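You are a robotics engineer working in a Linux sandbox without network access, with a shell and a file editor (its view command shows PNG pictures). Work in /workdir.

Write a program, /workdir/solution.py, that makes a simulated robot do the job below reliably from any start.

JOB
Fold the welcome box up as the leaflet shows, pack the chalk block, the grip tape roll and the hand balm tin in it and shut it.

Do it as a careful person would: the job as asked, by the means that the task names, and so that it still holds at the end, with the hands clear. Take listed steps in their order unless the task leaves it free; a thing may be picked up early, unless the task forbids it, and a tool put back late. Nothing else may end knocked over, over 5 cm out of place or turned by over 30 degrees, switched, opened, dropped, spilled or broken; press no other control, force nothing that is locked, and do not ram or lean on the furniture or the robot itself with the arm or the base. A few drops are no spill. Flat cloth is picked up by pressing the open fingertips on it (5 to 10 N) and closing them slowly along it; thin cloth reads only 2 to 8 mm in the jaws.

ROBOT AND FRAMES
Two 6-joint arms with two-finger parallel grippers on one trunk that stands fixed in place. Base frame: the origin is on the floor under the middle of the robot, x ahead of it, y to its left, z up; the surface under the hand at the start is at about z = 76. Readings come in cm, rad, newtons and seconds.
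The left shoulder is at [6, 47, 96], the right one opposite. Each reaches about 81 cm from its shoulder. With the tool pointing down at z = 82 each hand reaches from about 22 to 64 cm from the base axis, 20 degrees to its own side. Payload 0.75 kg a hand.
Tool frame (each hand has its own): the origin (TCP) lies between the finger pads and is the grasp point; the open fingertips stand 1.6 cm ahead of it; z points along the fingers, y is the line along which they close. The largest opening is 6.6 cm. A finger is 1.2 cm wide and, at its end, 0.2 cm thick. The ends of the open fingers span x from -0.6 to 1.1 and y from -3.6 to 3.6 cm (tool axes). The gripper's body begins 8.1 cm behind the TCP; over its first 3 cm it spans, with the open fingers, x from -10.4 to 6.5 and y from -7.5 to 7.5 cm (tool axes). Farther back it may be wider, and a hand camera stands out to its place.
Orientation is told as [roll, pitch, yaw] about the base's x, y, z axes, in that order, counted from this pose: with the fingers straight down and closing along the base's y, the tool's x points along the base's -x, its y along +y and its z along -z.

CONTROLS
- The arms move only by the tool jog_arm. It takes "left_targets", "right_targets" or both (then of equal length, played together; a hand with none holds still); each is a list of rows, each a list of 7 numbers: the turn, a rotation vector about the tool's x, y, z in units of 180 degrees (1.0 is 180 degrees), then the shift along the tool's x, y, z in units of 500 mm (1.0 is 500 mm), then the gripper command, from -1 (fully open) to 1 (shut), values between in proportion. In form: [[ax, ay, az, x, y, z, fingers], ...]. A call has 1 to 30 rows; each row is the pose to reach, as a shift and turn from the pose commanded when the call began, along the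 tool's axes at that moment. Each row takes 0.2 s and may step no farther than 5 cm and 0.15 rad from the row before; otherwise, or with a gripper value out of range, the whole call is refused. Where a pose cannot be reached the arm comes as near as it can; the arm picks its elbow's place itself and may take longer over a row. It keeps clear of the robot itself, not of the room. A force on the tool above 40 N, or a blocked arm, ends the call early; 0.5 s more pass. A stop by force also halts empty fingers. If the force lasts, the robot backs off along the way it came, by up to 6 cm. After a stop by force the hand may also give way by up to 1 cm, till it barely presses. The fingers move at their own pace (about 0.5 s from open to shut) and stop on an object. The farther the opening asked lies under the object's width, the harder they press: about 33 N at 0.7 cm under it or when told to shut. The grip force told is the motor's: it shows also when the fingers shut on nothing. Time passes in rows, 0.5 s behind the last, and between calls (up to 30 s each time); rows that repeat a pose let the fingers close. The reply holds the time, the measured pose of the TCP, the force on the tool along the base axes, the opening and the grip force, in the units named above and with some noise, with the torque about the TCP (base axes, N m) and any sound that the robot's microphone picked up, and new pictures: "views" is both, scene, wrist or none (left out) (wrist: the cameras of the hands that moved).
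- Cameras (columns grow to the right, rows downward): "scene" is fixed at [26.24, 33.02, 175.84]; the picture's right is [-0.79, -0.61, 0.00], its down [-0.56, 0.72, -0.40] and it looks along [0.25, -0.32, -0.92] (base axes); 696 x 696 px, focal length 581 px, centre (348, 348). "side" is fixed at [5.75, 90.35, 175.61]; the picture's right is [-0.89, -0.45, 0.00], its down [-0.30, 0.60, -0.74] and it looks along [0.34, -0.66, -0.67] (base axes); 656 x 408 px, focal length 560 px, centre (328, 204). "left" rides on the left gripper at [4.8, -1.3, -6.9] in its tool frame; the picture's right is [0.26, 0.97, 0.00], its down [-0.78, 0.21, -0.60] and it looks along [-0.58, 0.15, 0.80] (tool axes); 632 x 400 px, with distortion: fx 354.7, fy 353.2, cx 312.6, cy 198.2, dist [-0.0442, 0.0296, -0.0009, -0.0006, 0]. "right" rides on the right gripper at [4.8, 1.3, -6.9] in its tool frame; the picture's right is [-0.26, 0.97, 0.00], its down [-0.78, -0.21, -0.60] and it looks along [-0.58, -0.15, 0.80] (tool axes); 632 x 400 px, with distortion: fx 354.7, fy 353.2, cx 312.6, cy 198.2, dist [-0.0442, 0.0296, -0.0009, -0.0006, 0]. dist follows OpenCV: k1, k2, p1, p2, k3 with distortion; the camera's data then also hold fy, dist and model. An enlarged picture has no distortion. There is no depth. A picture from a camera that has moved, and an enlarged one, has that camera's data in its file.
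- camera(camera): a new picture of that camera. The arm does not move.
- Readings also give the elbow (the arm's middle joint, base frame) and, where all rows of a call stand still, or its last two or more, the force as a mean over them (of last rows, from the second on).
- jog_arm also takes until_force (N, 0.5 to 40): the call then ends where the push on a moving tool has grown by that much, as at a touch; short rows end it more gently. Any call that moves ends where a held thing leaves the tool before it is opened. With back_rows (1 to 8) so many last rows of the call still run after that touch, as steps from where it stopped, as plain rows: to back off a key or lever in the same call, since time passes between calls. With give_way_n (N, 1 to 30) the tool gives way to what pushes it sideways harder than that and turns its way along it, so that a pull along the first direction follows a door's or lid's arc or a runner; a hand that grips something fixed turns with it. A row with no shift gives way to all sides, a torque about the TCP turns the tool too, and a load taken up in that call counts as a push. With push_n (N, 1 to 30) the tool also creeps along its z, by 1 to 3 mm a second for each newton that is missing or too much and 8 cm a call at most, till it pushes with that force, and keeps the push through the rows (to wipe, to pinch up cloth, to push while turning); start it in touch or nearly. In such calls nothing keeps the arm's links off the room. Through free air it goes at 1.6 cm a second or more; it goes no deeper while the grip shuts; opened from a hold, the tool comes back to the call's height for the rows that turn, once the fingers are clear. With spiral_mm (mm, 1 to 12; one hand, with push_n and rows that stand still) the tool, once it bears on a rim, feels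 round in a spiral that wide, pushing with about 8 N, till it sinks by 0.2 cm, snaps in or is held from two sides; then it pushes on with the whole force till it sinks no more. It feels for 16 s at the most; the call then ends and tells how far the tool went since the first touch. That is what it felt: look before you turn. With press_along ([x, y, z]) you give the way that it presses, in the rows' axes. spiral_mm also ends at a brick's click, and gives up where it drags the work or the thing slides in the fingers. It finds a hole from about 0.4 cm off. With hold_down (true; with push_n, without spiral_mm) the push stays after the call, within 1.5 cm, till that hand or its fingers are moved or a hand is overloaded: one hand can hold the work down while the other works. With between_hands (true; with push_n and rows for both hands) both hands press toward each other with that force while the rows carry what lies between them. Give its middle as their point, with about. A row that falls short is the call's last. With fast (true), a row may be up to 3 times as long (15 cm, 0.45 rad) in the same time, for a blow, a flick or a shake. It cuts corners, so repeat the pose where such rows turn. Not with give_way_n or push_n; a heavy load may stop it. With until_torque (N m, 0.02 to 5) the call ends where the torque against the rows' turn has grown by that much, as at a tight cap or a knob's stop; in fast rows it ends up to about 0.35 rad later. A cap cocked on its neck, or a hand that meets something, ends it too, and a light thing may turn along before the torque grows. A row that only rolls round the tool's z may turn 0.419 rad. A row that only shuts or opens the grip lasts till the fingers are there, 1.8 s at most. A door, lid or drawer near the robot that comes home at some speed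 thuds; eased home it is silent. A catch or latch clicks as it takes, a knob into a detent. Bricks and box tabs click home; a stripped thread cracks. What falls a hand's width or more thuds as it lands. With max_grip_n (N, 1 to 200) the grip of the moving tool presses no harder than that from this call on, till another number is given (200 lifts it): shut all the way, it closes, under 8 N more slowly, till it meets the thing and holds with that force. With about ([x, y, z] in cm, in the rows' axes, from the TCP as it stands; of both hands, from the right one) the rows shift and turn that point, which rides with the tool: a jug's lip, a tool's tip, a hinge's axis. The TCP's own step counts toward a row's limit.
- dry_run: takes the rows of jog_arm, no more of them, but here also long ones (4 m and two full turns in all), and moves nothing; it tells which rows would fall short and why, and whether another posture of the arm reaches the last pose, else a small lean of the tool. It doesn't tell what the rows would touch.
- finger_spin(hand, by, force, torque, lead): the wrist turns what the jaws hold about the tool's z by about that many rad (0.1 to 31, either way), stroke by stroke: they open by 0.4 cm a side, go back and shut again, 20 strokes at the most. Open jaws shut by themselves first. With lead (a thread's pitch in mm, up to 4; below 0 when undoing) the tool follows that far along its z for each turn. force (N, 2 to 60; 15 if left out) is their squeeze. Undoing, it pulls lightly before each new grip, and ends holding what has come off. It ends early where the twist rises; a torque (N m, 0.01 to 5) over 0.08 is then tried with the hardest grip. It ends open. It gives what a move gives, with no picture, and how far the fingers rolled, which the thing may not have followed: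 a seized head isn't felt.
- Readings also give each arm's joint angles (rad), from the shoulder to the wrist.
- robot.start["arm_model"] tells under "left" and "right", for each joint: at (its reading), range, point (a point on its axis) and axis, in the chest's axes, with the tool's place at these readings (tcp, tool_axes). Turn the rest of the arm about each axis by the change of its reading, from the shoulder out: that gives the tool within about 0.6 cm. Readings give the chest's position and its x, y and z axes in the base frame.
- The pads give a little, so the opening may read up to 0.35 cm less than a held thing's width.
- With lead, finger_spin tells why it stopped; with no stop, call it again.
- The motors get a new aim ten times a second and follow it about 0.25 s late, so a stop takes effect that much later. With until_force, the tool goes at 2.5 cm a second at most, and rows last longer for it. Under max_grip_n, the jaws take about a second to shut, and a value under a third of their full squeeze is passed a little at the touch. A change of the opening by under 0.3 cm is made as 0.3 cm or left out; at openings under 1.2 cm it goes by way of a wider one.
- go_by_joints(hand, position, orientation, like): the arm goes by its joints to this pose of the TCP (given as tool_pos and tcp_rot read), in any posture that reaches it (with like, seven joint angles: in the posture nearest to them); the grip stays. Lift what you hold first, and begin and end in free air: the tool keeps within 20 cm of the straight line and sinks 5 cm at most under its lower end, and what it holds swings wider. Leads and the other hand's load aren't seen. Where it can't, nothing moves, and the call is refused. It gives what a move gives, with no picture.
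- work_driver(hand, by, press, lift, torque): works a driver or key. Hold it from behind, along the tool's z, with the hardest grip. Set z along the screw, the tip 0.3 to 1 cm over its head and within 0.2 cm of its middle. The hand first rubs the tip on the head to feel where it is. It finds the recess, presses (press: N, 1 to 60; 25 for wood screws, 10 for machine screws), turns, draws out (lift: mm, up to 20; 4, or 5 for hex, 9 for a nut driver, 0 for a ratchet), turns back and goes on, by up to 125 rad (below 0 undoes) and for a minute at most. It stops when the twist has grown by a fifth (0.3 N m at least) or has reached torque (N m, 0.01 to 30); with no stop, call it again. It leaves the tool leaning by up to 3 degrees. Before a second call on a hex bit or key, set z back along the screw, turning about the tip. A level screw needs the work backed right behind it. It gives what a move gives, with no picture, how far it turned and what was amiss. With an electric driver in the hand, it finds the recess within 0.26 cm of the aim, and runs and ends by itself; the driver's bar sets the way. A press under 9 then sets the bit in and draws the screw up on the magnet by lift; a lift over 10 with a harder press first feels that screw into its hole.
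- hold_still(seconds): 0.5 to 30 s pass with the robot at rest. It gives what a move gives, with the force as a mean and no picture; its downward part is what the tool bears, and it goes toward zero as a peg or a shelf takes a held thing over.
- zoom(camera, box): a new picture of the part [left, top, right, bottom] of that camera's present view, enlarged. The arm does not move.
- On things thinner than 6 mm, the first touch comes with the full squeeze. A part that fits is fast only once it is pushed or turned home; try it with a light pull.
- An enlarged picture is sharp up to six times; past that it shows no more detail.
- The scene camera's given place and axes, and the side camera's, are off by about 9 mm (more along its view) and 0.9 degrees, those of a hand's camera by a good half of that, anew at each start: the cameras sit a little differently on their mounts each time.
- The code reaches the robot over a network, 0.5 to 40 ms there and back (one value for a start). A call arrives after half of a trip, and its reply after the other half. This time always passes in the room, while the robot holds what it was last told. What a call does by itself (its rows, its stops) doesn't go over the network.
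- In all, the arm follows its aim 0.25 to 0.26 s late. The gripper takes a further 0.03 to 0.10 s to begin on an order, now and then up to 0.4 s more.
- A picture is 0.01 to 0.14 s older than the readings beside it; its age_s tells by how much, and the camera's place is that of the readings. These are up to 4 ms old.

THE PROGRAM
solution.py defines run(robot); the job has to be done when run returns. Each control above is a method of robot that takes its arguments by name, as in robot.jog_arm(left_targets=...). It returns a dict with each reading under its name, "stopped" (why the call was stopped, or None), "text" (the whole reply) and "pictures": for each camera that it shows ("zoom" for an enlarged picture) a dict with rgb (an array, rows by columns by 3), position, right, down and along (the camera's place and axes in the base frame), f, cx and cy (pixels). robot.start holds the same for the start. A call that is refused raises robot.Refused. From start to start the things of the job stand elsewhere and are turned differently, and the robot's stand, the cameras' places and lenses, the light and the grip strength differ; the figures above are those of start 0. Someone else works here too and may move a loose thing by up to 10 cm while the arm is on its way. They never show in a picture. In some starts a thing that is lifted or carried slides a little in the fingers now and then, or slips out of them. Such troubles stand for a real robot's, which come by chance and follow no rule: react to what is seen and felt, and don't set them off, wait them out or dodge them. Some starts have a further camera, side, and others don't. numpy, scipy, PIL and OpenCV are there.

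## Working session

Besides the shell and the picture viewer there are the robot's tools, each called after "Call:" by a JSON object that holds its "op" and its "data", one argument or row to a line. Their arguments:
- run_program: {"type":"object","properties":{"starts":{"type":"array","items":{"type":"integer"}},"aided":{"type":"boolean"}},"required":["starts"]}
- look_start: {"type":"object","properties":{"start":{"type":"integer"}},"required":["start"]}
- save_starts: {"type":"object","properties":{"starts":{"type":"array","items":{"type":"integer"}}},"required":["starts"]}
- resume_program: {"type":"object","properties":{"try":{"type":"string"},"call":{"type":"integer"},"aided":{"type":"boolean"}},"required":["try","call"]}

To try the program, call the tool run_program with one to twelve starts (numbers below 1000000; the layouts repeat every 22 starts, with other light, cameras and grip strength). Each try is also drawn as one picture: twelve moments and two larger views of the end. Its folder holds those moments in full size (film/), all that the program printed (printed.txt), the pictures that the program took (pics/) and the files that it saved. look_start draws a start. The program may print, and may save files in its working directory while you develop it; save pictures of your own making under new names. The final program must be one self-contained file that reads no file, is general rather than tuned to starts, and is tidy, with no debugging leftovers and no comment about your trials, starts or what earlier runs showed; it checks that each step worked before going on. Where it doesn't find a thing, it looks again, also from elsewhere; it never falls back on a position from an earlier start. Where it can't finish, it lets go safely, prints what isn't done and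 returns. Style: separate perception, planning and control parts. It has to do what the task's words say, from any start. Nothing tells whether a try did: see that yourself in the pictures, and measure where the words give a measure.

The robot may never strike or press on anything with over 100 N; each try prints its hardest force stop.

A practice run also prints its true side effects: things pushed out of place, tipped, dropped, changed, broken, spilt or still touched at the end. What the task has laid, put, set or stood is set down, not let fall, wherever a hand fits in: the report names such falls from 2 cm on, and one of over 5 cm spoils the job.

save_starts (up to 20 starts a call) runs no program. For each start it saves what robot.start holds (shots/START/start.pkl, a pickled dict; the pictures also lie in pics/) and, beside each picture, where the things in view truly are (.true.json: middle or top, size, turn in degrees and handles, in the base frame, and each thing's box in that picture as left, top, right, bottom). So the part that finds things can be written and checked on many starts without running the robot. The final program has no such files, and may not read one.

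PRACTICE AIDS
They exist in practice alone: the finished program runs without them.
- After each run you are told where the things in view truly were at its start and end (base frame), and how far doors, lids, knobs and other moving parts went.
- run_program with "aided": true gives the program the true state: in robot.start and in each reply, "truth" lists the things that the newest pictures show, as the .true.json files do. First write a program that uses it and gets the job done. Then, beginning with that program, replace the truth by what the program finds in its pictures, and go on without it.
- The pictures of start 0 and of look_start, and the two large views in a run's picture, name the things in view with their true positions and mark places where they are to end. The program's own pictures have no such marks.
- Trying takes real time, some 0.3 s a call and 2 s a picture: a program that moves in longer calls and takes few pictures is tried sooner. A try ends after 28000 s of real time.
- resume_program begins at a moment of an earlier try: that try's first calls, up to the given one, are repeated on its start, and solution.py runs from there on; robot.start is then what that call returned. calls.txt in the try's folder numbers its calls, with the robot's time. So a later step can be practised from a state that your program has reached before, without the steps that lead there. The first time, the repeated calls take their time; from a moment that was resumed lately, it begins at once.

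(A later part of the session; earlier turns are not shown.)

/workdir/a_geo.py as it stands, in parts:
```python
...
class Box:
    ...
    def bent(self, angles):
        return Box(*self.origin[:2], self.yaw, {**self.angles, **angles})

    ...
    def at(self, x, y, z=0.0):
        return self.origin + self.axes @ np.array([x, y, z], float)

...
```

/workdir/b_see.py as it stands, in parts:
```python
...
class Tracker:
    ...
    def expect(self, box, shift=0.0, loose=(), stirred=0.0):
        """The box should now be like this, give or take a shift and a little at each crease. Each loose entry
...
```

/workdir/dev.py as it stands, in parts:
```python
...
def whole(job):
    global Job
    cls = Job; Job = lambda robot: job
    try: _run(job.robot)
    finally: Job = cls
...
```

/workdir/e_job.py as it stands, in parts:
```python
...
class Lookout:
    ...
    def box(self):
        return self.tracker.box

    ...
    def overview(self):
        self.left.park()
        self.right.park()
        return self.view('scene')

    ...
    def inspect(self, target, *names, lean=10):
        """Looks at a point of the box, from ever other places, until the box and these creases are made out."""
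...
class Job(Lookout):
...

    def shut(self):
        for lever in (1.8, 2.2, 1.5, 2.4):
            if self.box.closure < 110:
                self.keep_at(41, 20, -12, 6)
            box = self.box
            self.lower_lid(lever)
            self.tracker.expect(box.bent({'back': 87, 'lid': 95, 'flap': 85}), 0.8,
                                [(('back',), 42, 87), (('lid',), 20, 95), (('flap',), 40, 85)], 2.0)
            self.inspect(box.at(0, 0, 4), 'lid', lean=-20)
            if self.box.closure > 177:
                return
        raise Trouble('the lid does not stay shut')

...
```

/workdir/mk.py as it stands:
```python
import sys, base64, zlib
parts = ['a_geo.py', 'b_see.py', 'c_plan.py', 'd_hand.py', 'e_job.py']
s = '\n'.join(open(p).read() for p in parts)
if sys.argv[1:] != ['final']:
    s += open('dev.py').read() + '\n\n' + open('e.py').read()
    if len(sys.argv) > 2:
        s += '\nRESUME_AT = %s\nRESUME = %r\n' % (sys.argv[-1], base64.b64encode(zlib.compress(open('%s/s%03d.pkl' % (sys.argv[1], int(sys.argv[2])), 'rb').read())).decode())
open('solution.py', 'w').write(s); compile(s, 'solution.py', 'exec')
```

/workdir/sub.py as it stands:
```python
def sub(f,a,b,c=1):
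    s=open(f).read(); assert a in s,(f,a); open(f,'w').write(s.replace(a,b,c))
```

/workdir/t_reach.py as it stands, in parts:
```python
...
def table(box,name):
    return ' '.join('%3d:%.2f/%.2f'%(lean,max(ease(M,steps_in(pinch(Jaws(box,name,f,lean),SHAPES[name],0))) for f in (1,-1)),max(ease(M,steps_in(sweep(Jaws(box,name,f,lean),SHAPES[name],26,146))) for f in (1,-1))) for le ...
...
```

View /workdir/v/m.png

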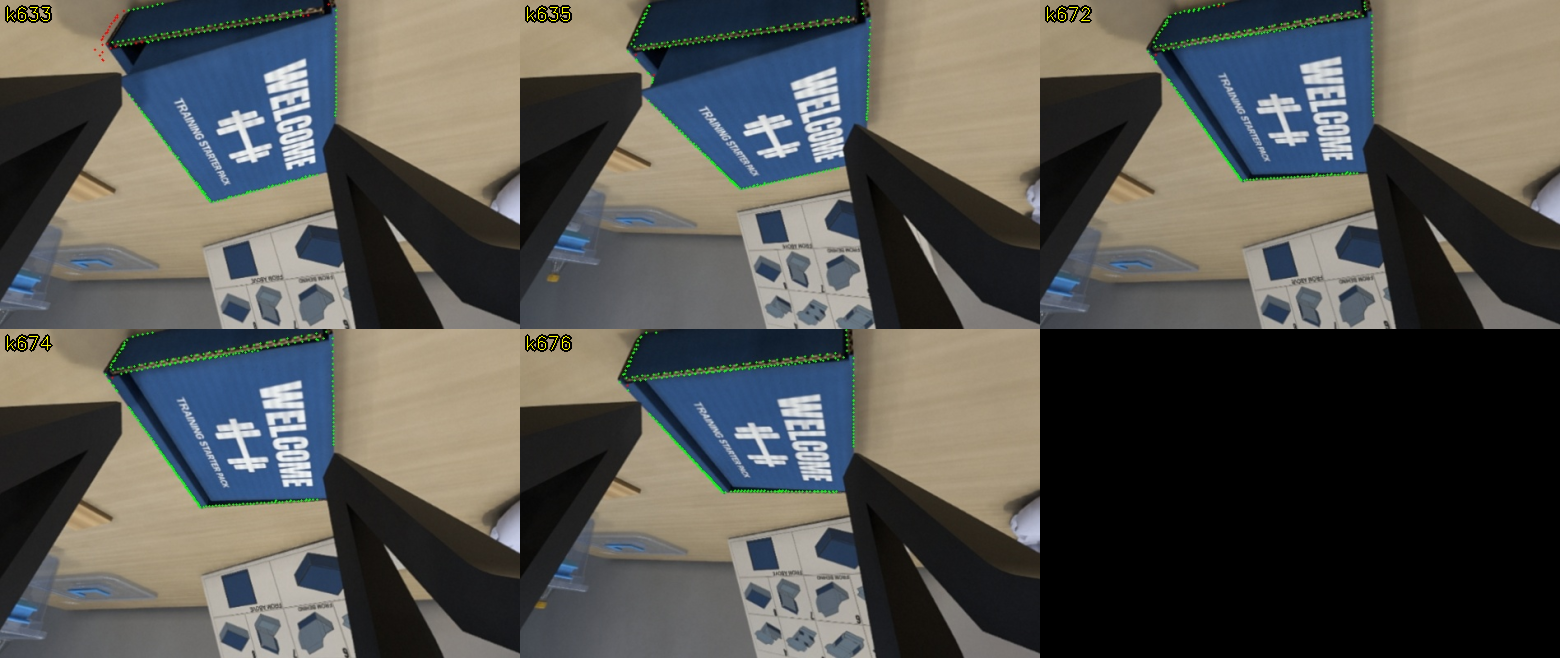

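```bash
cd /workdir && cat > p.py <<'EOF'
from sub import sub
sub('e_job.py', """            self.tracker.expect(box.bent({'back': 87, 'lid': 95, 'flap': 85}), 0.8,
                                [(('back',), 42, 87), (('lid',), 20, 95), (('flap',), 40, 85)], 2.0)
            self.inspect(box.at(0, 0, 4), 'lid', lean=-20)
            if self.box.closure > 177:
                return
""", """            self.tracker.expect(box.bent({'back': 87, 'lid': 95, 'flap': 85}), 0.8, swung, 2.0)
            self.inspect(box.at(0, 0, 4), 'lid', lean=-20)
            if self.box.closure > 177:
                return
            self.tracker.expect(self.box, 0.8, swung)
            self.inspect(box.at(0, 0, 4), 'lid')
""")
sub('e_job.py', """    def shut(self):
""", """    def shut(self):
        \"\"\"A lid that stands ajar shows best from low down, against the table.\"\"\"
        swung = [(('back',), 42, 87), (('lid',), 20, 95), (('flap',), 40, 85)]
""")
EOF
python3 p.py; cat > e.py <<'EOF'
def trial(job):
    whole(job); overview(job)
EOF
python3 mk.py && echo ok; cat sm.sh
```

```text
ok
#!/bin/bash
# sm.sh RUN... : summary of the logs
for d in $(for r in "$@"; do ls -d runs/${r}*; done); do echo "--- $d: $(grep STAGE $d/log.txt | awk '{printf "%s@%s ", substr($3,1,9), $4}') fails $(grep -c FAIL $d/log.txt)"
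grep -h 'TROUBLE\|Stopped\|Error\|limit at\|blocked' $d/log.txt | cut -c1-${W:-130} | head -${N:-6}; tail -1 $d/log.txt | cut -c1-150; done
```

Call:
{"op": "run_program", "data": {
  "starts": [30,34,37,38,39,40,43,29,33,22,32,27],
  "aided": true
}}

```text
start 30: the program ran to its end; ended at 1522 s after 633 calls; force stops 1, the hardest at 40 N; side effects: none; picture: runs/074_start30/film.png
truly, at the start (base frame, cm): welcome box middle [44.1, 22.1, 76.1], turned -78.0 degrees; chalk block middle [32.1, -4.7, 78.3], turned -5.0 degrees; welcome box inside top [44.2, 22.2, 76.3], turned -78.0 degrees; grip tape roll middle [41.0, -6.1, 78.1], turned -9.0 degrees; hand balm tin middle [49.9, -7.4, 78.1], turned -9.0 degrees; goods board middle [41.0, -6.1, 76.4], turned -9.0 degrees; welcome box wall top middle [32.5, 19.8, 76.1], turned to 0.0 degrees (shut 90.0, open 0.0); welcome box inner wall middle [30.1, 19.3, 76.1], turned to 0.0 degrees (shut 90.0, open 0.0); welcome box front wall middle [34.9, 20.3, 76.1], turned to -0.0 degrees (shut 90.0, open 0.0); welcome box right front ear middle [36.9, 9.6, 76.1], turned to 0.0 degrees (shut 90.0, open 0.0); table box left latch middle [58.7, -17.7, 87.9], turned to 148.0 degrees (shut 0.0, open 150.0); welcome box right side middle [46.2, 11.5, 76.1], turned to 0.0 degrees (shut 90.0, open 0.0); welcome box left front ear middle [32.6, 30.8, 76.1], turned to -0.0 degrees (shut 90.0, open 0.0); welcome box left side middle [41.9, 32.7, 76.1], turned to 0.0 degrees (shut 90.0, open 0.0); welcome box back wall middle [53.2, 24.0, 76.1], turned to 0.0 degrees (shut 90.0, open 0.0); welcome box right back ear middle [55.3, 13.4, 76.1], turned to 0.0 degrees (shut 90.0, open 0.0)
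truly, at the end (base frame, cm): welcome box middle [41.5, 19.9, 76.1], turned -11.0 degrees; chalk block middle [41.7, 23.1, 77.7], turned -11.0 degrees; welcome box inside top [41.5, 20.1, 76.3], turned -11.0 degrees; grip tape roll middle [45.5, 18.0, 77.5], turned 38.0 degrees; hand balm tin middle [36.5, 19.6, 77.5], turned 29.0 degrees; teal t-shirt middle [34.8, -48.6, 79.0], its own corners (two of the hem, then the upper outer ends) [[27.1, -46.5, 76.2], [33.7, -51.4, 76.5], [33.6, -57.1, 76.1], [29.3, -39.6, 76.1]], the middle of its top edge [44.7, -51.0, 76.9], 18% lying open; kitchen scale tare button middle [49.4, -71.5, 77.9], slid to -0.0 (shut 0.0, open 0.2); table box right latch middle [59.3, -52.4, 87.9], turned to 148.0 degrees (shut 0.0, open 150.0); kitchen scale middle [58.0, -66.0, 76.9], turned -90.0 degrees
truly, parts that move: welcome box wall top turns from 90 (shut) to 0 (open) degrees: 0 at the start, 0 to 158.6 on the way, 87.1 at the end; welcome box inner wall turns from 90 (shut) to 0 (open) degrees: 0 at the start, -1.1 to 106.9 on the way, 92 at the end; welcome box front wall turns from 90 (shut) to 0 (open) degrees: -0 at the start, -0.2 to 90 on the way, 89.3 at the end; welcome box right front ear turns from 90 (shut) to 0 (open) degrees: 0 at the start, -10 to 128.4 on the way, 89.5 at the end; table box left latch turns from 0 (shut) to 150 (open) degrees: 148 at the start, 148 to 148 on the way, 148 at the end; welcome box right side turns from 90 (shut) to 0 (open) degrees: 0 at the start, 0 to 139.1 on the way, 89.5 at the end; welcome box left front ear turns from 90 (shut) to 0 (open) degrees: -0 at the start, -10.7 to 136.7 on the way, 89.5 at the end; welcome box left side turns from 90 (shut) to 0 (open) degrees: 0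 at the start, 0 to 139.5 on the way, 89.5 at the end

start 34: the program ran to its end; ended at 1525 s after 645 calls; force stops 1, the hardest at 42 N; side effects: none; picture: runs/074_start34/film.png
truly, at the start (base frame, cm): welcome box middle [48.8, 24.9, 76.1], turned -34.0 degrees; chalk block middle [35.2, 2.5, 78.3], turned -78.0 degrees; welcome box inside top [48.9, 25.0, 76.3], turned -34.0 degrees; grip tape roll middle [36.5, -6.4, 78.1], turned -82.0 degrees; hand balm tin middle [37.8, -15.3, 78.1], turned -82.0 degrees; goods board middle [36.5, -6.4, 76.4], turned -82.0 degrees; welcome box left front ear middle [34.5, 23.1, 76.1], turned to -0.0 degrees (shut 90.0, open 0.0); welcome box inner wall middle [40.8, 13.1, 76.1], turned to 0.0 degrees (shut 90.0, open 0.0); welcome box wall top middle [42.1, 15.1, 76.1], turned to 0.0 degrees (shut 90.0, open 0.0); welcome box front wall middle [43.5, 17.2, 76.1], turned to -0.0 degrees (shut 90.0, open 0.0); welcome box left side middle [39.9, 31.0, 76.1], turned to 0.0 degrees (shut 90.0, open 0.0); table box left latch middle [63.7, -17.7, 87.9], turned to 148.0 degrees (shut 0.0, open 150.0); welcome box right front ear middle [52.3, 10.9, 76.1], turned to -0.0 degrees (shut 90.0, open 0.0); welcome box right side middle [57.7, 18.8, 76.1], turned to -0.0 degrees (shut 90.0, open 0.0); welcome box left back ear middle [45.1, 38.6, 76.1], turned to 0.0 degrees (shut 90.0, open 0.0); welcome box back wall middle [54.0, 32.6, 76.1], turned to -0.0 degrees (shut 90.0, open 0.0)
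truly, at the end (base frame, cm): welcome box middle [40.4, 20.1, 76.1], turned -11.0 degrees; chalk block middle [40.7, 22.9, 77.7], turned -12.0 degrees; welcome box inside top [40.4, 20.3, 76.3], turned -11.0 degrees; grip tape roll middle [44.3, 17.9, 77.5], turned -33.0 degrees; hand balm tin middle [35.5, 19.6, 77.5], turned -47.0 degrees; teal t-shirt middle [39.8, -48.5, 79.0], its own corners (two of the hem, then the upper outer ends) [[32.1, -46.5, 76.2], [38.7, -51.4, 76.5], [38.6, -57.1, 76.1], [34.3, -39.6, 76.1]], the middle of its top edge [49.7, -51.0, 76.9], 18% lying open; kitchen scale tare button middle [54.4, -71.5, 77.9], slid to -0.0 (shut 0.0, open 0.2)
truly, parts that move: welcome box left front ear turns from 90 (shut) to 0 (open) degrees: -0 at the start, -16.1 to 128.9 on the way, 89.5 at the end; welcome box inner wall turns from 90 (shut) to 0 (open) degrees: 0 at the start, -1.1 to 103.1 on the way, 90.4 at the end; welcome box wall top turns from 90 (shut) to 0 (open) degrees: 0 at the start, 0 to 159.4 on the way, 88.9 at the end; welcome box front wall turns from 90 (shut) to 0 (open) degrees: -0 at the start, -0.8 to 89.7 on the way, 89.3 at the end; welcome box left side turns from 90 (shut) to 0 (open) degrees: 0 at the start, 0 to 141.7 on the way, 89.6 at the end; table box left latch turns from 0 (shut) to 150 (open) degrees: 148 at the start, 148 to 148 on the way, 148 at the end; welcome box right front ear turns from 90 (shut) to 0 (open) degrees: -0 at the start, -11.4 to 129.6 on the way, 89.5 at the end; welcome box right side turns from 90 (shut) to 0 (open) degrees: -0 at the start, -0 to 139.8 on the way, 89.6 at the end

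start 37: the program ran to its end; ended at 1497 s after 631 calls; force stops 0; side effects: none; picture: runs/074_start37/film.png
truly, at the start (base frame, cm): welcome box middle [48.0, 20.6, 76.1], turned -19.0 degrees; chalk block middle [42.1, -17.3, 78.3], turned 49.0 degrees; welcome box inside top [48.0, 20.8, 76.3], turned -19.0 degrees; grip tape roll middle [48.5, -10.9, 78.1], turned 45.0 degrees; hand balm tin middle [54.9, -4.6, 78.1], turned 45.0 degrees; welcome box left front ear middle [34.6, 15.2, 76.1], turned to -0.0 degrees (shut 90.0, open 0.0); goods board middle [48.5, -10.9, 76.4], turned 45.0 degrees; welcome box left side middle [37.8, 24.2, 76.1], turned to 0.0 degrees (shut 90.0, open 0.0); welcome box wall top middle [44.0, 9.5, 76.1], turned to 0.0 degrees (shut 90.0, open 0.0); welcome box front wall middle [44.9, 11.8, 76.1], turned to -0.0 degrees (shut 90.0, open 0.0); welcome box inner wall middle [43.2, 7.2, 76.1], turned to 0.0 degrees (shut 90.0, open 0.0); welcome box left back ear middle [40.9, 33.0, 76.1], turned to 0.0 degrees (shut 90.0, open 0.0); table box left latch middle [63.7, -27.7, 87.9], turned to 148.0 degrees (shut 0.0, open 150.0); welcome box right front ear middle [55.0, 8.0, 76.1], turned to -0.0 degrees (shut 90.0, open 0.0); welcome box back wall middle [51.1, 29.4, 76.1], turned to -0.0 degrees (shut 90.0, open 0.0); welcome box right side middle [58.2, 17.0, 76.1], turned to 0.0 degrees (shut 90.0, open 0.0)
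truly, at the end (base frame, cm): welcome box middle [40.8, 20.3, 76.1], turned -10.0 degrees; chalk block middle [41.3, 23.3, 77.7], turned 79.0 degrees; welcome box inside top [40.9, 20.5, 76.3], turned -10.0 degrees; grip tape roll middle [44.8, 18.4, 77.5], turned 84.0 degrees; hand balm tin middle [35.7, 20.1, 77.5], turned 84.0 degrees; teal t-shirt middle [39.8, -58.6, 79.0], its own corners (two of the hem, then the upper outer ends) [[32.1, -56.5, 76.2], [38.7, -61.4, 76.5], [38.6, -67.1, 76.1], [34.3, -49.6, 76.1]], the middle of its top edge [49.7, -61.0, 76.9], 18% lying open; kitchen scale tare button middle [54.4, -81.5, 77.9], slid to -0.0 (shut 0.0, open 0.2); table box right latch middle [64.3, -62.4, 87.9], turned to 148.0 degrees (shut 0.0, open 150.0)
truly, parts that move: welcome box left front ear turns from 90 (shut) to 0 (open) degrees: -0 at the start, -7.8 to 137.6 on the way, 89.5 at the end; welcome box left side turns from 90 (shut) to 0 (open) degrees: 0 at the start, 0 to 137.9 on the way, 89.3 at the end; welcome box wall top turns from 90 (shut) to 0 (open) degrees: 0 at the start, 0 to 158.1 on the way, 85 at the end; welcome box front wall turns from 90 (shut) to 0 (open) degrees: -0 at the start, -0.2 to 89.7 on the way, 89.3 at the end; welcome box inner wall turns from 90 (shut) to 0 (open) degrees: 0 at the start, -1.2 to 107.8 on the way, 94 at the end; welcome box left back ear turns from 90 (shut) to 0 (open) degrees: 0 at the start, -7.9 to 143.4 on the way, 89.3 at the end; table box left latch turns from 0 (shut) to 150 (open) degrees: 148 at the start, 148 to 148 on the way, 148 at the end; welcome box right front ear turns from 90 (shut) to 0 (open) degrees: -0 at the start, -18.2 to 129.9 on the way, 89.5 at the end

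start 38: the program ran to its end; ended at 1346 s after 571 calls; force stops 1, the hardest at 40 N; side effects: none; picture: runs/074_start38/film.png
truly, at the start (base frame, cm): welcome box middle [43.0, 14.1, 76.1], turned -8.0 degrees; chalk block middle [55.3, -6.1, 78.3], turned -159.0 degrees; welcome box inside top [43.0, 14.3, 76.3], turned -8.0 degrees; grip tape roll middle [46.7, -8.7, 78.1], turned -163.0 degrees; hand balm tin middle [38.1, -11.2, 78.1], turned -163.0 degrees; welcome box back wall middle [44.2, 23.3, 76.1], turned to -0.0 degrees (shut 90.0, open 0.0); welcome box left back ear middle [33.5, 24.7, 76.1], turned to 0.0 degrees (shut 90.0, open 0.0); welcome box left side middle [32.3, 15.6, 76.1], turned to 0.0 degrees (shut 90.0, open 0.0); welcome box lid middle [45.4, 32.1, 76.1], turned to -0.0 degrees (shut 90.0, open 0.0); welcome box right back ear middle [54.9, 21.8, 76.1], turned to 0.0 degrees (shut 90.0, open 0.0); welcome box right side middle [53.7, 12.6, 76.1], turned to 0.0 degrees (shut 90.0, open 0.0); welcome box front wall middle [41.7, 4.9, 76.1], turned to -0.0 degrees (shut 90.0, open 0.0); welcome box left lid wing middle [35.7, 33.7, 76.1], turned to 0.0 degrees (shut 90.0, open 0.0); welcome box left front ear middle [31.0, 6.1, 76.1], turned to -0.0 degrees (shut 90.0, open 0.0); welcome box wall top middle [41.4, 2.4, 76.1], turned to 0.0 degrees (shut 90.0, open 0.0); welcome box right lid wing middle [55.2, 31.0, 76.1], turned to 0.0 degrees (shut 90.0, open 0.0)
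truly, at the end (base frame, cm): welcome box middle [41.1, 19.8, 76.1], turned -12.0 degrees; chalk block middle [41.4, 22.8, 77.7], turned -103.0 degrees; welcome box inside top [41.1, 19.9, 76.3], turned -12.0 degrees; hand balm tin middle [36.1, 19.4, 77.5], turned -115.0 degrees; teal t-shirt middle [34.8, -53.5, 79.0], its own corners (two of the hem, then the upper outer ends) [[27.1, -51.5, 76.2], [33.7, -56.4, 76.5], [33.6, -62.1, 76.1], [29.3, -44.6, 76.1]], the middle of its top edge [44.7, -56.0, 76.9], 18% lying open; table box right latch middle [59.3, -57.3, 87.9], turned to 148.0 degrees (shut 0.0, open 150.0); kitchen scale middle [58.0, -71.0, 76.9], turned -90.0 degrees
truly, parts that move: welcome box back wall turns from 90 (shut) to 0 (open) degrees: -0 at the start, -1.2 to 90.6 on the way, 87.2 at the end; welcome box left back ear turns from 90 (shut) to 0 (open) degrees: 0 at the start, -18 to 141.3 on the way, 89.3 at the end; welcome box left side turns from 90 (shut) to 0 (open) degrees: 0 at the start, 0 to 142.4 on the way, 89.5 at the end; welcome box lid turns from 90 (shut) to 0 (open) degrees: -0 at the start, -0.3 to 94.6 on the way, 94.6 at the end; welcome box right back ear turns from 90 (shut) to 0 (open) degrees: 0 at the start, -11.6 to 144.8 on the way, 89.4 at the end; welcome box right side turns from 90 (shut) to 0 (open) degrees: 0 at the start, 0 to 139.9 on the way, 89.5 at the end; welcome box front wall turns from 90 (shut) to 0 (open) degrees: -0 at the start, -0.2 to 93.9 on the way, 89.4 at the end; welcome box left lid wing turns from 90 (shut) to 0 (open) degrees: 0 at the start, 0 to 149.1 on the way, 88.1 at the end

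start 39: the program ran to its end; ended at 1471 s after 603 calls; force stops 0; side effects: none; picture: runs/074_start39/film.png
truly, at the start (base frame, cm): welcome box middle [43.9, 15.6, 76.1], turned -34.0 degrees; chalk block middle [49.5, -14.4, 78.3], turned 177.0 degrees; welcome box inside top [44.0, 15.7, 76.3], turned -34.0 degrees; grip tape roll middle [40.6, -13.3, 78.1], turned 173.0 degrees; hand balm tin middle [31.7, -12.2, 78.1], turned 173.0 degrees; welcome box front wall middle [38.7, 7.8, 76.1], turned to -0.0 degrees (shut 90.0, open 0.0); welcome box left side middle [35.0, 21.6, 76.1], turned to 0.0 degrees (shut 90.0, open 0.0); welcome box wall top middle [37.3, 5.8, 76.1], turned to 0.0 degrees (shut 90.0, open 0.0); welcome box left front ear middle [29.6, 13.8, 76.1], turned to -0.0 degrees (shut 90.0, open 0.0); welcome box inner wall middle [35.9, 3.8, 76.1], turned to 0.0 degrees (shut 90.0, open 0.0); welcome box back wall middle [49.2, 23.3, 76.1], turned to -0.0 degrees (shut 90.0, open 0.0); table box left latch middle [58.7, -32.7, 87.9], turned to 148.0 degrees (shut 0.0, open 150.0); welcome box right side middle [52.9, 9.5, 76.1], turned to -0.0 degrees (shut 90.0, open 0.0); welcome box left back ear middle [40.2, 29.3, 76.1], turned to 0.0 degrees (shut 90.0, open 0.0); welcome box right front ear middle [47.5, 1.6, 76.1], turned to -0.0 degrees (shut 90.0, open 0.0); goods board middle [40.6, -13.3, 76.4], turned 173.0 degrees
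truly, at the end (base frame, cm): welcome box middle [41.2, 20.4, 76.1], turned -10.0 degrees; chalk block middle [41.8, 23.3, 77.7], turned -100.0 degrees; welcome box inside top [41.2, 20.6, 76.3], turned -10.0 degrees; grip tape roll middle [45.3, 18.4, 77.5], turned -151.0 degrees; hand balm tin middle [36.2, 20.2, 77.5], turned -131.0 degrees; teal t-shirt middle [34.8, -63.6, 79.0], its own corners (two of the hem, then the upper outer ends) [[27.1, -61.5, 76.2], [33.7, -66.4, 76.5], [33.6, -72.1, 76.1], [29.3, -54.6, 76.1]], the middle of its top edge [44.7, -66.0, 76.9], 18% lying open; kitchen scale tare button middle [49.4, -86.5, 77.9], slid to -0.0 (shut 0.0, open 0.2); kitchen scale middle [58.0, -81.0, 76.9], turned -90.0 degrees
truly, parts that move: welcome box front wall turns from 90 (shut) to 0 (open) degrees: -0 at the start, -0.2 to 90 on the way, 89.3 at the end; welcome box left side turns from 90 (shut) to 0 (open) degrees: 0 at the start, 0 to 138.7 on the way, 89.4 at the end; welcome box wall top turns from 90 (shut) to 0 (open) degrees: 0 at the start, 0 to 158.1 on the way, 85.5 at the end; welcome box left front ear turns from 90 (shut) to 0 (open) degrees: -0 at the start, -9.1 to 138.7 on the way, 89.5 at the end; welcome box inner wall turns from 90 (shut) to 0 (open) degrees: 0 at the start, -1.5 to 107.7 on the way, 93.5 at the end; welcome box back wall turns from 90 (shut) to 0 (open) degrees: -0 at the start, -0.6 to 90.6 on the way, 87.1 at the end; table box left latch turns from 0 (shut) to 150 (open) degrees: 148 at the start, 148 to 148 on the way, 148 at the end; welcome box right side turns from 90 (shut) to 0 (open) degrees: -0 at the start, -0 to 141.4 on the way, 89.4 at the end

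start 40: the program ran to its end; ended at 1456 s after 609 calls; force stops 0; side effects: none; picture: runs/074_start40/film.png
truly, at the start (base frame, cm): welcome box middle [44.4, 18.2, 76.1], turned -51.0 degrees; chalk block middle [50.7, -10.5, 78.3], turned -164.0 degrees; welcome box inside top [44.6, 18.4, 76.3], turned -51.0 degrees; grip tape roll middle [41.9, -12.4, 78.1], turned -168.0 degrees; hand balm tin middle [33.1, -14.3, 78.1], turned -168.0 degrees; kitchen scale tare button middle [49.4, -76.5, 77.9], slid to -0.0 (shut 0.0, open 0.2); welcome box left side middle [37.6, 26.6, 76.1], turned to -0.0 degrees (shut 90.0, open 0.0); welcome box left back ear middle [44.8, 32.5, 76.1], turned to 0.0 degrees (shut 90.0, open 0.0); welcome box back wall middle [51.6, 24.1, 76.1], turned to -0.0 degrees (shut 90.0, open 0.0); kitchen scale middle [58.0, -71.0, 76.9], turned -90.0 degrees; table box right latch middle [59.3, -57.4, 87.9], turned to 148.0 degrees (shut 0.0, open 150.0); welcome box front wall middle [37.2, 12.3, 76.1], turned to -0.0 degrees (shut 90.0, open 0.0); welcome box left front ear middle [30.2, 20.6, 76.1], turned to -0.0 degrees (shut 90.0, open 0.0); welcome box left lid wing middle [52.5, 37.5, 76.1], turned to 0.0 degrees (shut 90.0, open 0.0); welcome box lid middle [58.5, 29.7, 76.1], turned to -0.0 degrees (shut 90.0, open 0.0); welcome box wall top middle [35.3, 10.8, 76.1], turned to 0.0 degrees (shut 90.0, open 0.0)
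truly, at the end (base frame, cm): welcome box middle [41.0, 19.6, 76.1], turned -11.0 degrees; chalk block middle [40.9, 22.7, 77.7], turned -100.0 degrees; welcome box inside top [41.0, 19.8, 76.3], turned -11.0 degrees; grip tape roll middle [44.8, 17.5, 77.5], turned -132.0 degrees; hand balm tin middle [35.8, 19.2, 77.5], turned -113.0 degrees; teal t-shirt middle [34.8, -53.6, 79.0], its own corners (two of the hem, then the upper outer ends) [[27.1, -51.5, 76.2], [33.7, -56.4, 76.5], [33.6, -62.1, 76.1], [29.3, -44.6, 76.1]], the middle of its top edge [44.7, -56.0, 76.9], 18% lying open; kitchen scale tare button middle [49.4, -76.5, 77.9], slid to -0.0 (shut 0.0, open 0.2); table box right latch middle [59.3, -57.4, 87.9], turned to 148.0 degrees (shut 0.0, open 150.0); kitchen scale middle [58.0, -71.0, 76.9], turned -90.0 degrees
truly, parts that move: kitchen scale tare button slides from 0 (shut) to 2 (open) mm: -0 at the start, -0 to -0 on the way, -0 at the end; welcome box left side turns from 90 (shut) to 0 (open) degrees: -0 at the start, -0 to 141.1 on the way, 89.6 at the end; welcome box left back ear turns from 90 (shut) to 0 (open) degrees: 0 at the start, -14.1 to 143.4 on the way, 89.3 at the end; welcome box back wall turns from 90 (shut) to 0 (open) degrees: -0 at the start, -0.9 to 90.6 on the way, 87.1 at the end; table box right latch turns from 0 (shut) to 150 (open) degrees: 148 at the start, 148 to 148 on the way, 148 at the end; welcome box front wall turns from 90 (shut) to 0 (open) degrees: -0 at the start, -0.3 to 89.9 on the way, 89.3 at the end; welcome box left front ear turns from 90 (shut) to 0 (open) degrees: -0 at the start, -14.2 to 129.5 on the way, 89.5 at the end; welcome box left lid wing turns from 90 (shut) to 0 (open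) degrees: 0 at the start, 0 to 150.4 on the way, 89 at the end

start 43: the program ran to its end; ended at 1546 s after 641 calls; force stops 2, the hardest at 40 N; side effects: none; picture: runs/074_start43/film.png
truly, at the start (base frame, cm): welcome box middle [43.2, 25.0, 76.1], turned -89.0 degrees; chalk block middle [46.6, -8.1, 78.3], turned -154.0 degrees; welcome box inside top [43.4, 25.0, 76.3], turned -89.0 degrees; grip tape roll middle [38.2, -11.5, 78.1], turned -158.0 degrees; hand balm tin middle [29.9, -14.9, 78.1], turned -158.0 degrees; goods board middle [38.2, -11.5, 76.4], turned -158.0 degrees; welcome box left back ear middle [52.3, 35.9, 76.1], turned to 0.0 degrees (shut 90.0, open 0.0); welcome box left side middle [43.1, 35.8, 76.1], turned to -0.0 degrees (shut 90.0, open 0.0); welcome box back wall middle [52.6, 25.1, 76.1], turned to -0.0 degrees (shut 90.0, open 0.0); welcome box left lid wing middle [61.5, 35.1, 76.1], turned to 0.0 degrees (shut 90.0, open 0.0); welcome box left front ear middle [33.5, 35.6, 76.1], turned to -0.0 degrees (shut 90.0, open 0.0); welcome box lid middle [61.4, 25.3, 76.1], turned to 0.0 degrees (shut 90.0, open 0.0); welcome box right front ear middle [33.9, 14.0, 76.1], turned to -0.0 degrees (shut 90.0, open 0.0); welcome box front wall middle [33.9, 24.8, 76.1], turned to -0.0 degrees (shut 90.0, open 0.0); welcome box right side middle [43.4, 14.2, 76.1], turned to 0.0 degrees (shut 90.0, open 0.0); welcome box wall top middle [31.4, 24.8, 76.1], turned to 0.0 degrees (shut 90.0, open 0.0)
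truly, at the end (base frame, cm): welcome box middle [41.6, 20.1, 76.1], turned -4.0 degrees; chalk block middle [41.5, 23.2, 77.7], turned -94.0 degrees; welcome box inside top [41.6, 20.2, 76.3], turned -4.0 degrees; grip tape roll middle [45.8, 18.6, 77.5], turned -100.0 degrees; hand balm tin middle [36.5, 19.2, 77.5], turned -93.0 degrees; teal t-shirt middle [34.8, -53.6, 79.0], its own corners (two of the hem, then the upper outer ends) [[27.1, -51.5, 76.2], [33.7, -56.4, 76.5], [33.6, -62.1, 76.1], [29.3, -44.6, 76.1]], the middle of its top edge [44.7, -56.0, 76.9], 18% lying open; table box right latch middle [59.3, -57.4, 87.9], turned to 148.0 degrees (shut 0.0, open 150.0); kitchen scale middle [58.0, -71.0, 76.9], turned -90.0 degrees
truly, parts that move: welcome box left back ear turns from 90 (shut) to 0 (open) degrees: 0 at the start, -10.7 to 144.3 on the way, 89.4 at the end; welcome box left side turns from 90 (shut) to 0 (open) degrees: -0 at the start, -0 to 139.5 on the way, 89.6 at the end; welcome box back wall turns from 90 (shut) to 0 (open) degrees: -0 at the start, -0.8 to 90.6 on the way, 87.2 at the end; welcome box left lid wing turns from 90 (shut) to 0 (open) degrees: 0 at the start, 0 to 149.9 on the way, 88.2 at the end; welcome box left front ear turns from 90 (shut) to 0 (open) degrees: -0 at the start, -10.7 to 135.8 on the way, 89.5 at the end; welcome box lid turns from 90 (shut) to 0 (open) degrees: 0 at the start, -0.5 to 95 on the way, 95 at the end; welcome box right front ear turns from 90 (shut) to 0 (open) degrees: -0 at the start, -10.6 to 130.1 on the way, 89.5 at the end; welcome box front wall turns from 90 (shut) to 0 (open) degrees: -0 at the start, -0.2 to 90.7 on the way, 89.3 at the end

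start 29: the program ran to its end; ended at 1500 s after 621 calls; force stops 0; side effects: none; picture: runs/074_start29/film.png
truly, at the start (base frame, cm): welcome box middle [42.4, 16.7, 76.1], turned -89.0 degrees; chalk block middle [36.8, -1.7, 78.3], turned -92.0 degrees; welcome box inside top [42.5, 16.7, 76.3], turned -89.0 degrees; grip tape roll middle [35.8, -10.6, 78.1], turned -96.0 degrees; hand balm tin middle [34.8, -19.6, 78.1], turned -96.0 degrees; goods board middle [35.8, -10.6, 76.4], turned -96.0 degrees; welcome box front wall middle [33.0, 16.5, 76.1], turned to -0.0 degrees (shut 90.0, open 0.0); welcome box wall top middle [30.5, 16.4, 76.1], turned to -0.0 degrees (shut 90.0, open 0.0); welcome box right front ear middle [33.1, 5.7, 76.1], turned to -0.0 degrees (shut 90.0, open 0.0); welcome box inner wall middle [28.1, 16.4, 76.1], turned to 0.0 degrees (shut 90.0, open 0.0); welcome box right side middle [42.6, 5.9, 76.1], turned to 0.0 degrees (shut 90.0, open 0.0); welcome box left front ear middle [32.6, 27.3, 76.1], turned to -0.0 degrees (shut 90.0, open 0.0); table box left latch middle [58.7, -22.7, 87.9], turned to 148.0 degrees (shut 0.0, open 150.0); welcome box left side middle [42.1, 27.5, 76.1], turned to 0.0 degrees (shut 90.0, open 0.0); welcome box back wall middle [51.7, 16.9, 76.1], turned to -0.0 degrees (shut 90.0, open 0.0); welcome box right back ear middle [51.8, 6.1, 76.1], turned to 0.0 degrees (shut 90.0, open 0.0)
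truly, at the end (base frame, cm): welcome box middle [40.8, 19.7, 76.1], turned -6.0 degrees; chalk block middle [41.0, 22.9, 77.7], turned -6.0 degrees; welcome box inside top [40.8, 19.8, 76.3], turned -6.0 degrees; grip tape roll middle [45.3, 18.1, 77.5], turned -39.0 degrees; hand balm tin middle [36.0, 19.0, 77.5], turned -53.0 degrees; teal t-shirt middle [34.8, -53.6, 79.0], its own corners (two of the hem, then the upper outer ends) [[27.1, -51.5, 76.2], [33.7, -56.4, 76.5], [33.6, -62.1, 76.1], [29.3, -44.6, 76.1]], the middle of its top edge [44.7, -56.0, 76.9], 18% lying open; kitchen scale tare button middle [49.4, -76.5, 77.9], slid to -0.0 (shut 0.0, open 0.2); table box right latch middle [59.3, -57.4, 87.9], turned to 148.0 degrees (shut 0.0, open 150.0); kitchen scale middle [58.0, -71.0, 76.9], turned -90.0 degrees
truly, parts that move: welcome box front wall turns from 90 (shut) to 0 (open) degrees: -0 at the start, -0.2 to 90.6 on the way, 89.3 at the end; welcome box wall top turns from 90 (shut) to 0 (open) degrees: -0 at the start, -0 to 158.1 on the way, 88.8 at the end; welcome box right front ear turns from 90 (shut) to 0 (open) degrees: -0 at the start, -8.6 to 131.4 on the way, 89.5 at the end; welcome box inner wall turns from 90 (shut) to 0 (open) degrees: 0 at the start, -1.1 to 107.5 on the way, 90.3 at the end; welcome box right side turns from 90 (shut) to 0 (open) degrees: 0 at the start, 0 to 138.5 on the way, 89.5 at the end; welcome box left front ear turns from 90 (shut) to 0 (open) degrees: -0 at the start, -7.7 to 139.8 on the way, 89.5 at the end; table box left latch turns from 0 (shut) to 150 (open) degrees: 148 at the start, 148 to 148 on the way, 148 at the end; welcome box left side turns from 90 (shut) to 0 (open) degrees: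 0 at the start, 0 to 138 on the way, 89.5 at the end

start 33: the program ran to its end; ended at 1812 s after 749 calls; force stops 2, the hardest at 40 N; side effects: none; picture: runs/074_start33/film.png
truly, at the start (base frame, cm): welcome box middle [44.6, 14.9, 76.1], turned 33.0 degrees; chalk block middle [34.0, -15.2, 78.3], turned -2.0 degrees; welcome box inside top [44.5, 15.0, 76.3], turned 33.0 degrees; grip tape roll middle [42.9, -16.1, 78.1], turned -6.0 degrees; hand balm tin middle [51.9, -17.1, 78.1], turned -6.0 degrees; goods board middle [42.9, -16.1, 76.4], turned -6.0 degrees; welcome box left side middle [35.5, 8.9, 76.1], turned to -0.0 degrees (shut 90.0, open 0.0); welcome box left back ear middle [30.5, 16.7, 76.1], turned to 0.0 degrees (shut 90.0, open 0.0); table box left latch middle [58.7, -32.7, 87.9], turned to 148.0 degrees (shut 0.0, open 150.0); welcome box left front ear middle [40.8, 1.0, 76.1], turned to -0.0 degrees (shut 90.0, open 0.0); welcome box back wall middle [39.5, 22.7, 76.1], turned to -0.0 degrees (shut 90.0, open 0.0); welcome box front wall middle [49.7, 7.1, 76.1], turned to -0.0 degrees (shut 90.0, open 0.0); welcome box left lid wing middle [26.3, 24.9, 76.1], turned to 0.0 degrees (shut 90.0, open 0.0); welcome box wall top middle [51.1, 5.0, 76.1], turned to 0.0 degrees (shut 90.0, open 0.0); welcome box lid middle [34.7, 30.0, 76.1], turned to -0.0 degrees (shut 90.0, open 0.0); welcome box inner wall middle [52.4, 2.9, 76.1], turned to 0.0 degrees (shut 90.0, open 0.0)
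truly, at the end (base frame, cm): welcome box middle [41.2, 19.3, 76.1], turned -9.0 degrees; chalk block middle [41.3, 22.4, 77.7], turned 82.0 degrees; welcome box inside top [41.2, 19.5, 76.3], turned -9.0 degrees; grip tape roll middle [45.1, 17.6, 77.5], turned 37.0 degrees; hand balm tin middle [36.0, 19.0, 77.5], turned 41.0 degrees; teal t-shirt middle [34.8, -63.6, 79.0], its own corners (two of the hem, then the upper outer ends) [[27.1, -61.5, 76.2], [33.7, -66.4, 76.5], [33.6, -72.1, 76.1], [29.3, -54.6, 76.1]], the middle of its top edge [44.7, -66.0, 76.9], 18% lying open; kitchen scale tare button middle [49.4, -86.5, 77.9], slid to -0.0 (shut 0.0, open 0.2); kitchen scale middle [58.0, -81.0, 76.9], turned -90.0 degrees
truly, parts that move: welcome box left side turns from 90 (shut) to 0 (open) degrees: -0 at the start, -0 to 137.6 on the way, 89.6 at the end; welcome box left back ear turns from 90 (shut) to 0 (open) degrees: 0 at the start, -6.9 to 138.8 on the way, 89.4 at the end; table box left latch turns from 0 (shut) to 150 (open) degrees: 148 at the start, 148 to 148 on the way, 148 at the end; welcome box left front ear turns from 90 (shut) to 0 (open) degrees: -0 at the start, -7 to 137.9 on the way, 89.5 at the end; welcome box back wall turns from 90 (shut) to 0 (open) degrees: -0 at the start, -1.3 to 90.6 on the way, 87.2 at the end; welcome box front wall turns from 90 (shut) to 0 (open) degrees: -0 at the start, -0.2 to 91.5 on the way, 89.4 at the end; welcome box left lid wing turns from 90 (shut) to 0 (open) degrees: 0 at the start, 0 to 148.6 on the way, 88.1 at the end; welcome box wall top turns from 90 (shut) to 0 (open) degrees: 0 at the start, 0 to 158.2 on the way, 87.9 at the end

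start 22: the program ran to its end; ended at 1455 s after 610 calls; force stops 0; side effects: none; picture: runs/074_start22/film.png
truly, at the start (base frame, cm): welcome box middle [43.4, 12.1, 76.1], turned -54.0 degrees; chalk block middle [54.4, -19.2, 78.3], turned 165.0 degrees; welcome box inside top [43.6, 12.2, 76.3], turned -54.0 degrees; grip tape roll middle [45.9, -16.3, 78.1], turned 161.0 degrees; hand balm tin middle [37.3, -13.4, 78.1], turned 161.0 degrees; welcome box front wall middle [35.9, 6.6, 76.1], turned to -0.0 degrees (shut 90.0, open 0.0); welcome box wall top middle [33.9, 5.1, 76.1], turned to 0.0 degrees (shut 90.0, open 0.0); welcome box left front ear middle [29.4, 15.1, 76.1], turned to -0.0 degrees (shut 90.0, open 0.0); welcome box inner wall middle [31.9, 3.6, 76.1], turned to 0.0 degrees (shut 90.0, open 0.0); welcome box left side middle [37.0, 20.8, 76.1], turned to 0.0 degrees (shut 90.0, open 0.0); goods board middle [45.9, -16.3, 76.4], turned 161.0 degrees; welcome box right front ear middle [42.1, -2.3, 76.1], turned to -0.0 degrees (shut 90.0, open 0.0); welcome box right side middle [49.8, 3.4, 76.1], turned to -0.0 degrees (shut 90.0, open 0.0); welcome box back wall middle [51.0, 17.6, 76.1], turned to -0.0 degrees (shut 90.0, open 0.0); welcome box left back ear middle [44.5, 26.3, 76.1], turned to 0.0 degrees (shut 90.0, open 0.0); table box left latch middle [58.7, -32.7, 87.9], turned to 148.0 degrees (shut 0.0, open 150.0)
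truly, at the end (base frame, cm): welcome box middle [39.9, 19.6, 76.1], turned -11.0 degrees; chalk block middle [40.0, 22.6, 77.7], turned -101.0 degrees; welcome box inside top [40.0, 19.8, 76.3], turned -11.0 degrees; grip tape roll middle [43.9, 17.6, 77.5], turned -156.0 degrees; hand balm tin middle [34.8, 19.3, 77.5], turned -165.0 degrees; teal t-shirt middle [34.8, -63.5, 79.0], its own corners (two of the hem, then the upper outer ends) [[27.1, -61.5, 76.2], [33.7, -66.4, 76.5], [33.6, -72.1, 76.1], [29.3, -54.6, 76.1]], the middle of its top edge [44.7, -66.0, 76.9], 18% lying open; table box right latch middle [59.3, -67.3, 87.9], turned to 148.0 degrees (shut 0.0, open 150.0); kitchen scale tare button middle [49.4, -86.5, 77.9], slid to -0.0 (shut 0.0, open 0.2); kitchen scale middle [58.0, -81.0, 76.9], turned -90.0 degrees
truly, parts that move: welcome box front wall turns from 90 (shut) to 0 (open) degrees: -0 at the start, -0.2 to 89.9 on the way, 89.3 at the end; welcome box wall top turns from 90 (shut) to 0 (open) degrees: 0 at the start, 0 to 158.3 on the way, 85.3 at the end; welcome box left front ear turns from 90 (shut) to 0 (open) degrees: -0 at the start, -12.9 to 135.7 on the way, 89.5 at the end; welcome box inner wall turns from 90 (shut) to 0 (open) degrees: 0 at the start, -1.2 to 108.5 on the way, 93.7 at the end; welcome box left side turns from 90 (shut) to 0 (open) degrees: 0 at the start, 0 to 140.6 on the way, 89.7 at the end; welcome box right front ear turns from 90 (shut) to 0 (open) degrees: -0 at the start, -15.6 to 127.8 on the way, 89.5 at the end; welcome box right side turns from 90 (shut) to 0 (open) degrees: -0 at the start, -0 to 141.6 on the way, 89.7 at the end; welcome box back wall turns from 90 (shut) to 0 (open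) degrees: -0 at the start, -1.2 to 90.6 on the way, 87.2 at the end

start 32: the program ran to its end; ended at 1499 s after 624 calls; force stops 1, the hardest at 40 N; side effects: none; picture: runs/074_start32/film.png
truly, at the start (base frame, cm): welcome box middle [47.2, 18.2, 76.1], turned -27.0 degrees; chalk block middle [31.2, -4.1, 78.3], turned -66.0 degrees; welcome box inside top [47.3, 18.4, 76.3], turned -27.0 degrees; grip tape roll middle [34.3, -12.5, 78.1], turned -70.0 degrees; hand balm tin middle [37.5, -20.9, 78.1], turned -70.0 degrees; goods board middle [34.3, -12.5, 76.4], turned -70.0 degrees; welcome box left front ear middle [33.2, 14.7, 76.1], turned to -0.0 degrees (shut 90.0, open 0.0); welcome box inner wall middle [40.6, 5.6, 76.1], turned to 0.0 degrees (shut 90.0, open 0.0); welcome box wall top middle [41.8, 7.7, 76.1], turned to 0.0 degrees (shut 90.0, open 0.0); welcome box left side middle [37.6, 23.2, 76.1], turned to 0.0 degrees (shut 90.0, open 0.0); welcome box front wall middle [42.9, 10.0, 76.1], turned to -0.0 degrees (shut 90.0, open 0.0); table box left latch middle [58.7, -22.7, 87.9], turned to 148.0 degrees (shut 0.0, open 150.0); welcome box right front ear middle [52.4, 4.8, 76.1], turned to -0.0 degrees (shut 90.0, open 0.0); welcome box left back ear middle [41.9, 31.4, 76.1], turned to 0.0 degrees (shut 90.0, open 0.0); welcome box back wall middle [51.5, 26.5, 76.1], turned to -0.0 degrees (shut 90.0, open 0.0); welcome box right side middle [56.8, 13.3, 76.1], turned to -0.0 degrees (shut 90.0, open 0.0)
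truly, at the end (base frame, cm): welcome box middle [41.6, 20.1, 76.1], turned -11.0 degrees; chalk block middle [41.8, 23.1, 77.7], turned -11.0 degrees; welcome box inside top [41.7, 20.3, 76.3], turned -11.0 degrees; grip tape roll middle [45.6, 18.0, 77.5], turned -15.0 degrees; hand balm tin middle [36.4, 19.7, 77.5], turned -30.0 degrees; teal t-shirt middle [34.8, -53.6, 79.0], its own corners (two of the hem, then the upper outer ends) [[27.1, -51.5, 76.2], [33.7, -56.4, 76.5], [33.6, -62.1, 76.1], [29.3, -44.6, 76.1]], the middle of its top edge [44.7, -56.0, 76.9], 18% lying open; kitchen scale tare button middle [49.4, -76.5, 77.9], slid to -0.0 (shut 0.0, open 0.2); table box right latch middle [59.3, -57.4, 87.9], turned to 148.0 degrees (shut 0.0, open 150.0); kitchen scale middle [58.0, -71.0, 76.9], turned -90.0 degrees
truly, parts that move: welcome box left front ear turns from 90 (shut) to 0 (open) degrees: -0 at the start, -10.1 to 137.3 on the way, 89.5 at the end; welcome box inner wall turns from 90 (shut) to 0 (open) degrees: 0 at the start, -1.3 to 108.4 on the way, 94.1 at the end; welcome box wall top turns from 90 (shut) to 0 (open) degrees: 0 at the start, 0 to 139.2 on the way, 84.9 at the end; welcome box left side turns from 90 (shut) to 0 (open) degrees: 0 at the start, 0 to 139.1 on the way, 89.4 at the end; welcome box front wall turns from 90 (shut) to 0 (open) degrees: -0 at the start, -0.3 to 89.8 on the way, 89.3 at the end; table box left latch turns from 0 (shut) to 150 (open) degrees: 148 at the start, 148 to 148 on the way, 148 at the end; welcome box right front ear turns from 90 (shut) to 0 (open) degrees: -0 at the start, -11.9 to 133.3 on the way, 89.5 at the end; welcome box left back ear turns from 90 (shut) to 0 (open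) degrees: 0 at the start, -10.1 to 141.1 on the way, 89.4 at the end

start 27: the program ran to its end; ended at 2257 s after 895 calls; force stops 0; side effects: none; picture: runs/074_start27/film.png
truly, at the start (base frame, cm): welcome box middle [41.8, 18.2, 76.1], turned -91.0 degrees; chalk block middle [47.5, -8.3, 78.3], turned -174.0 degrees; welcome box inside top [41.9, 18.2, 76.3], turned -91.0 degrees; grip tape roll middle [38.5, -8.6, 78.1], turned -178.0 degrees; hand balm tin middle [29.5, -8.9, 78.1], turned -178.0 degrees; welcome box front wall middle [32.4, 18.4, 76.1], turned to -0.0 degrees (shut 90.0, open 0.0); welcome box wall top middle [30.0, 18.4, 76.1], turned to -0.0 degrees (shut 90.0, open 0.0); welcome box left front ear middle [32.5, 29.2, 76.1], turned to -0.0 degrees (shut 90.0, open 0.0); welcome box inner wall middle [27.5, 18.5, 76.1], turned to 0.0 degrees (shut 90.0, open 0.0); welcome box left side middle [42.0, 29.0, 76.1], turned to 0.0 degrees (shut 90.0, open 0.0); welcome box right front ear middle [32.0, 7.6, 76.1], turned to -0.0 degrees (shut 90.0, open 0.0); goods board middle [38.5, -8.6, 76.4], turned -178.0 degrees; welcome box right side middle [41.5, 7.4, 76.1], turned to 0.0 degrees (shut 90.0, open 0.0); welcome box back wall middle [51.1, 18.0, 76.1], turned to -0.0 degrees (shut 90.0, open 0.0); welcome box left back ear middle [51.2, 28.8, 76.1], turned to 0.0 degrees (shut 90.0, open 0.0); welcome box right back ear middle [50.8, 7.2, 76.1], turned to 0.0 degrees (shut 90.0, open 0.0)
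truly, at the end (base frame, cm): welcome box middle [41.1, 19.3, 76.2], turned -10.0 degrees; chalk block middle [47.5, -8.3, 78.3], turned -174.0 degrees; welcome box inside top [41.1, 19.5, 76.3], turned -10.0 degrees; grip tape roll middle [38.5, -8.6, 78.1], turned -178.0 degrees; hand balm tin middle [29.5, -8.9, 78.1], turned -178.0 degrees; teal t-shirt middle [34.8, -53.5, 79.0], its own corners (two of the hem, then the upper outer ends) [[27.1, -51.5, 76.2], [33.7, -56.4, 76.5], [33.6, -62.1, 76.1], [29.3, -44.6, 76.1]], the middle of its top edge [44.7, -56.0, 76.9], 18% lying open; kitchen scale tare button middle [49.4, -76.5, 77.9], slid to -0.0 (shut 0.0, open 0.2); table box right latch middle [59.3, -57.3, 87.9], turned to 148.0 degrees (shut 0.0, open 150.0); welcome box lid flap middle [44.5, 39.1, 88.1], turned to 38.4 degrees (shut 90.0, open 0.0); kitchen scale middle [58.0, -71.0, 76.9], turned -90.0 degrees; welcome box left lid wing middle [35.6, 35.2, 82.5], turned to 91.3 degrees (shut 90.0, open 0.0)
truly, parts that move: welcome box front wall turns from 90 (shut) to 0 (open) degrees: -0 at the start, -0.4 to 93.2 on the way, 89.3 at the end; welcome box wall top turns from 90 (shut) to 0 (open) degrees: -0 at the start, -0.1 to 158.5 on the way, 87.3 at the end; welcome box left front ear turns from 90 (shut) to 0 (open) degrees: -0 at the start, -14.7 to 132.3 on the way, 89.5 at the end; welcome box inner wall turns from 90 (shut) to 0 (open) degrees: 0 at the start, -1 to 107.8 on the way, 91.7 at the end; welcome box left side turns from 90 (shut) to 0 (open) degrees: 0 at the start, 0 to 141.4 on the way, 89.1 at the end; welcome box right front ear turns from 90 (shut) to 0 (open) degrees: -0 at the start, -9.9 to 128.2 on the way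, 89.5 at the end; welcome box right side turns from 90 (shut) to 0 (open) degrees: 0 at the start, 0 to 139.1 on the way, 88.9 at the end; welcome box back wall turns from 90 (shut) to 0 (open) degrees: -0 at the start, -1.4 to 0.2 on the way, -1.1 at the end
```

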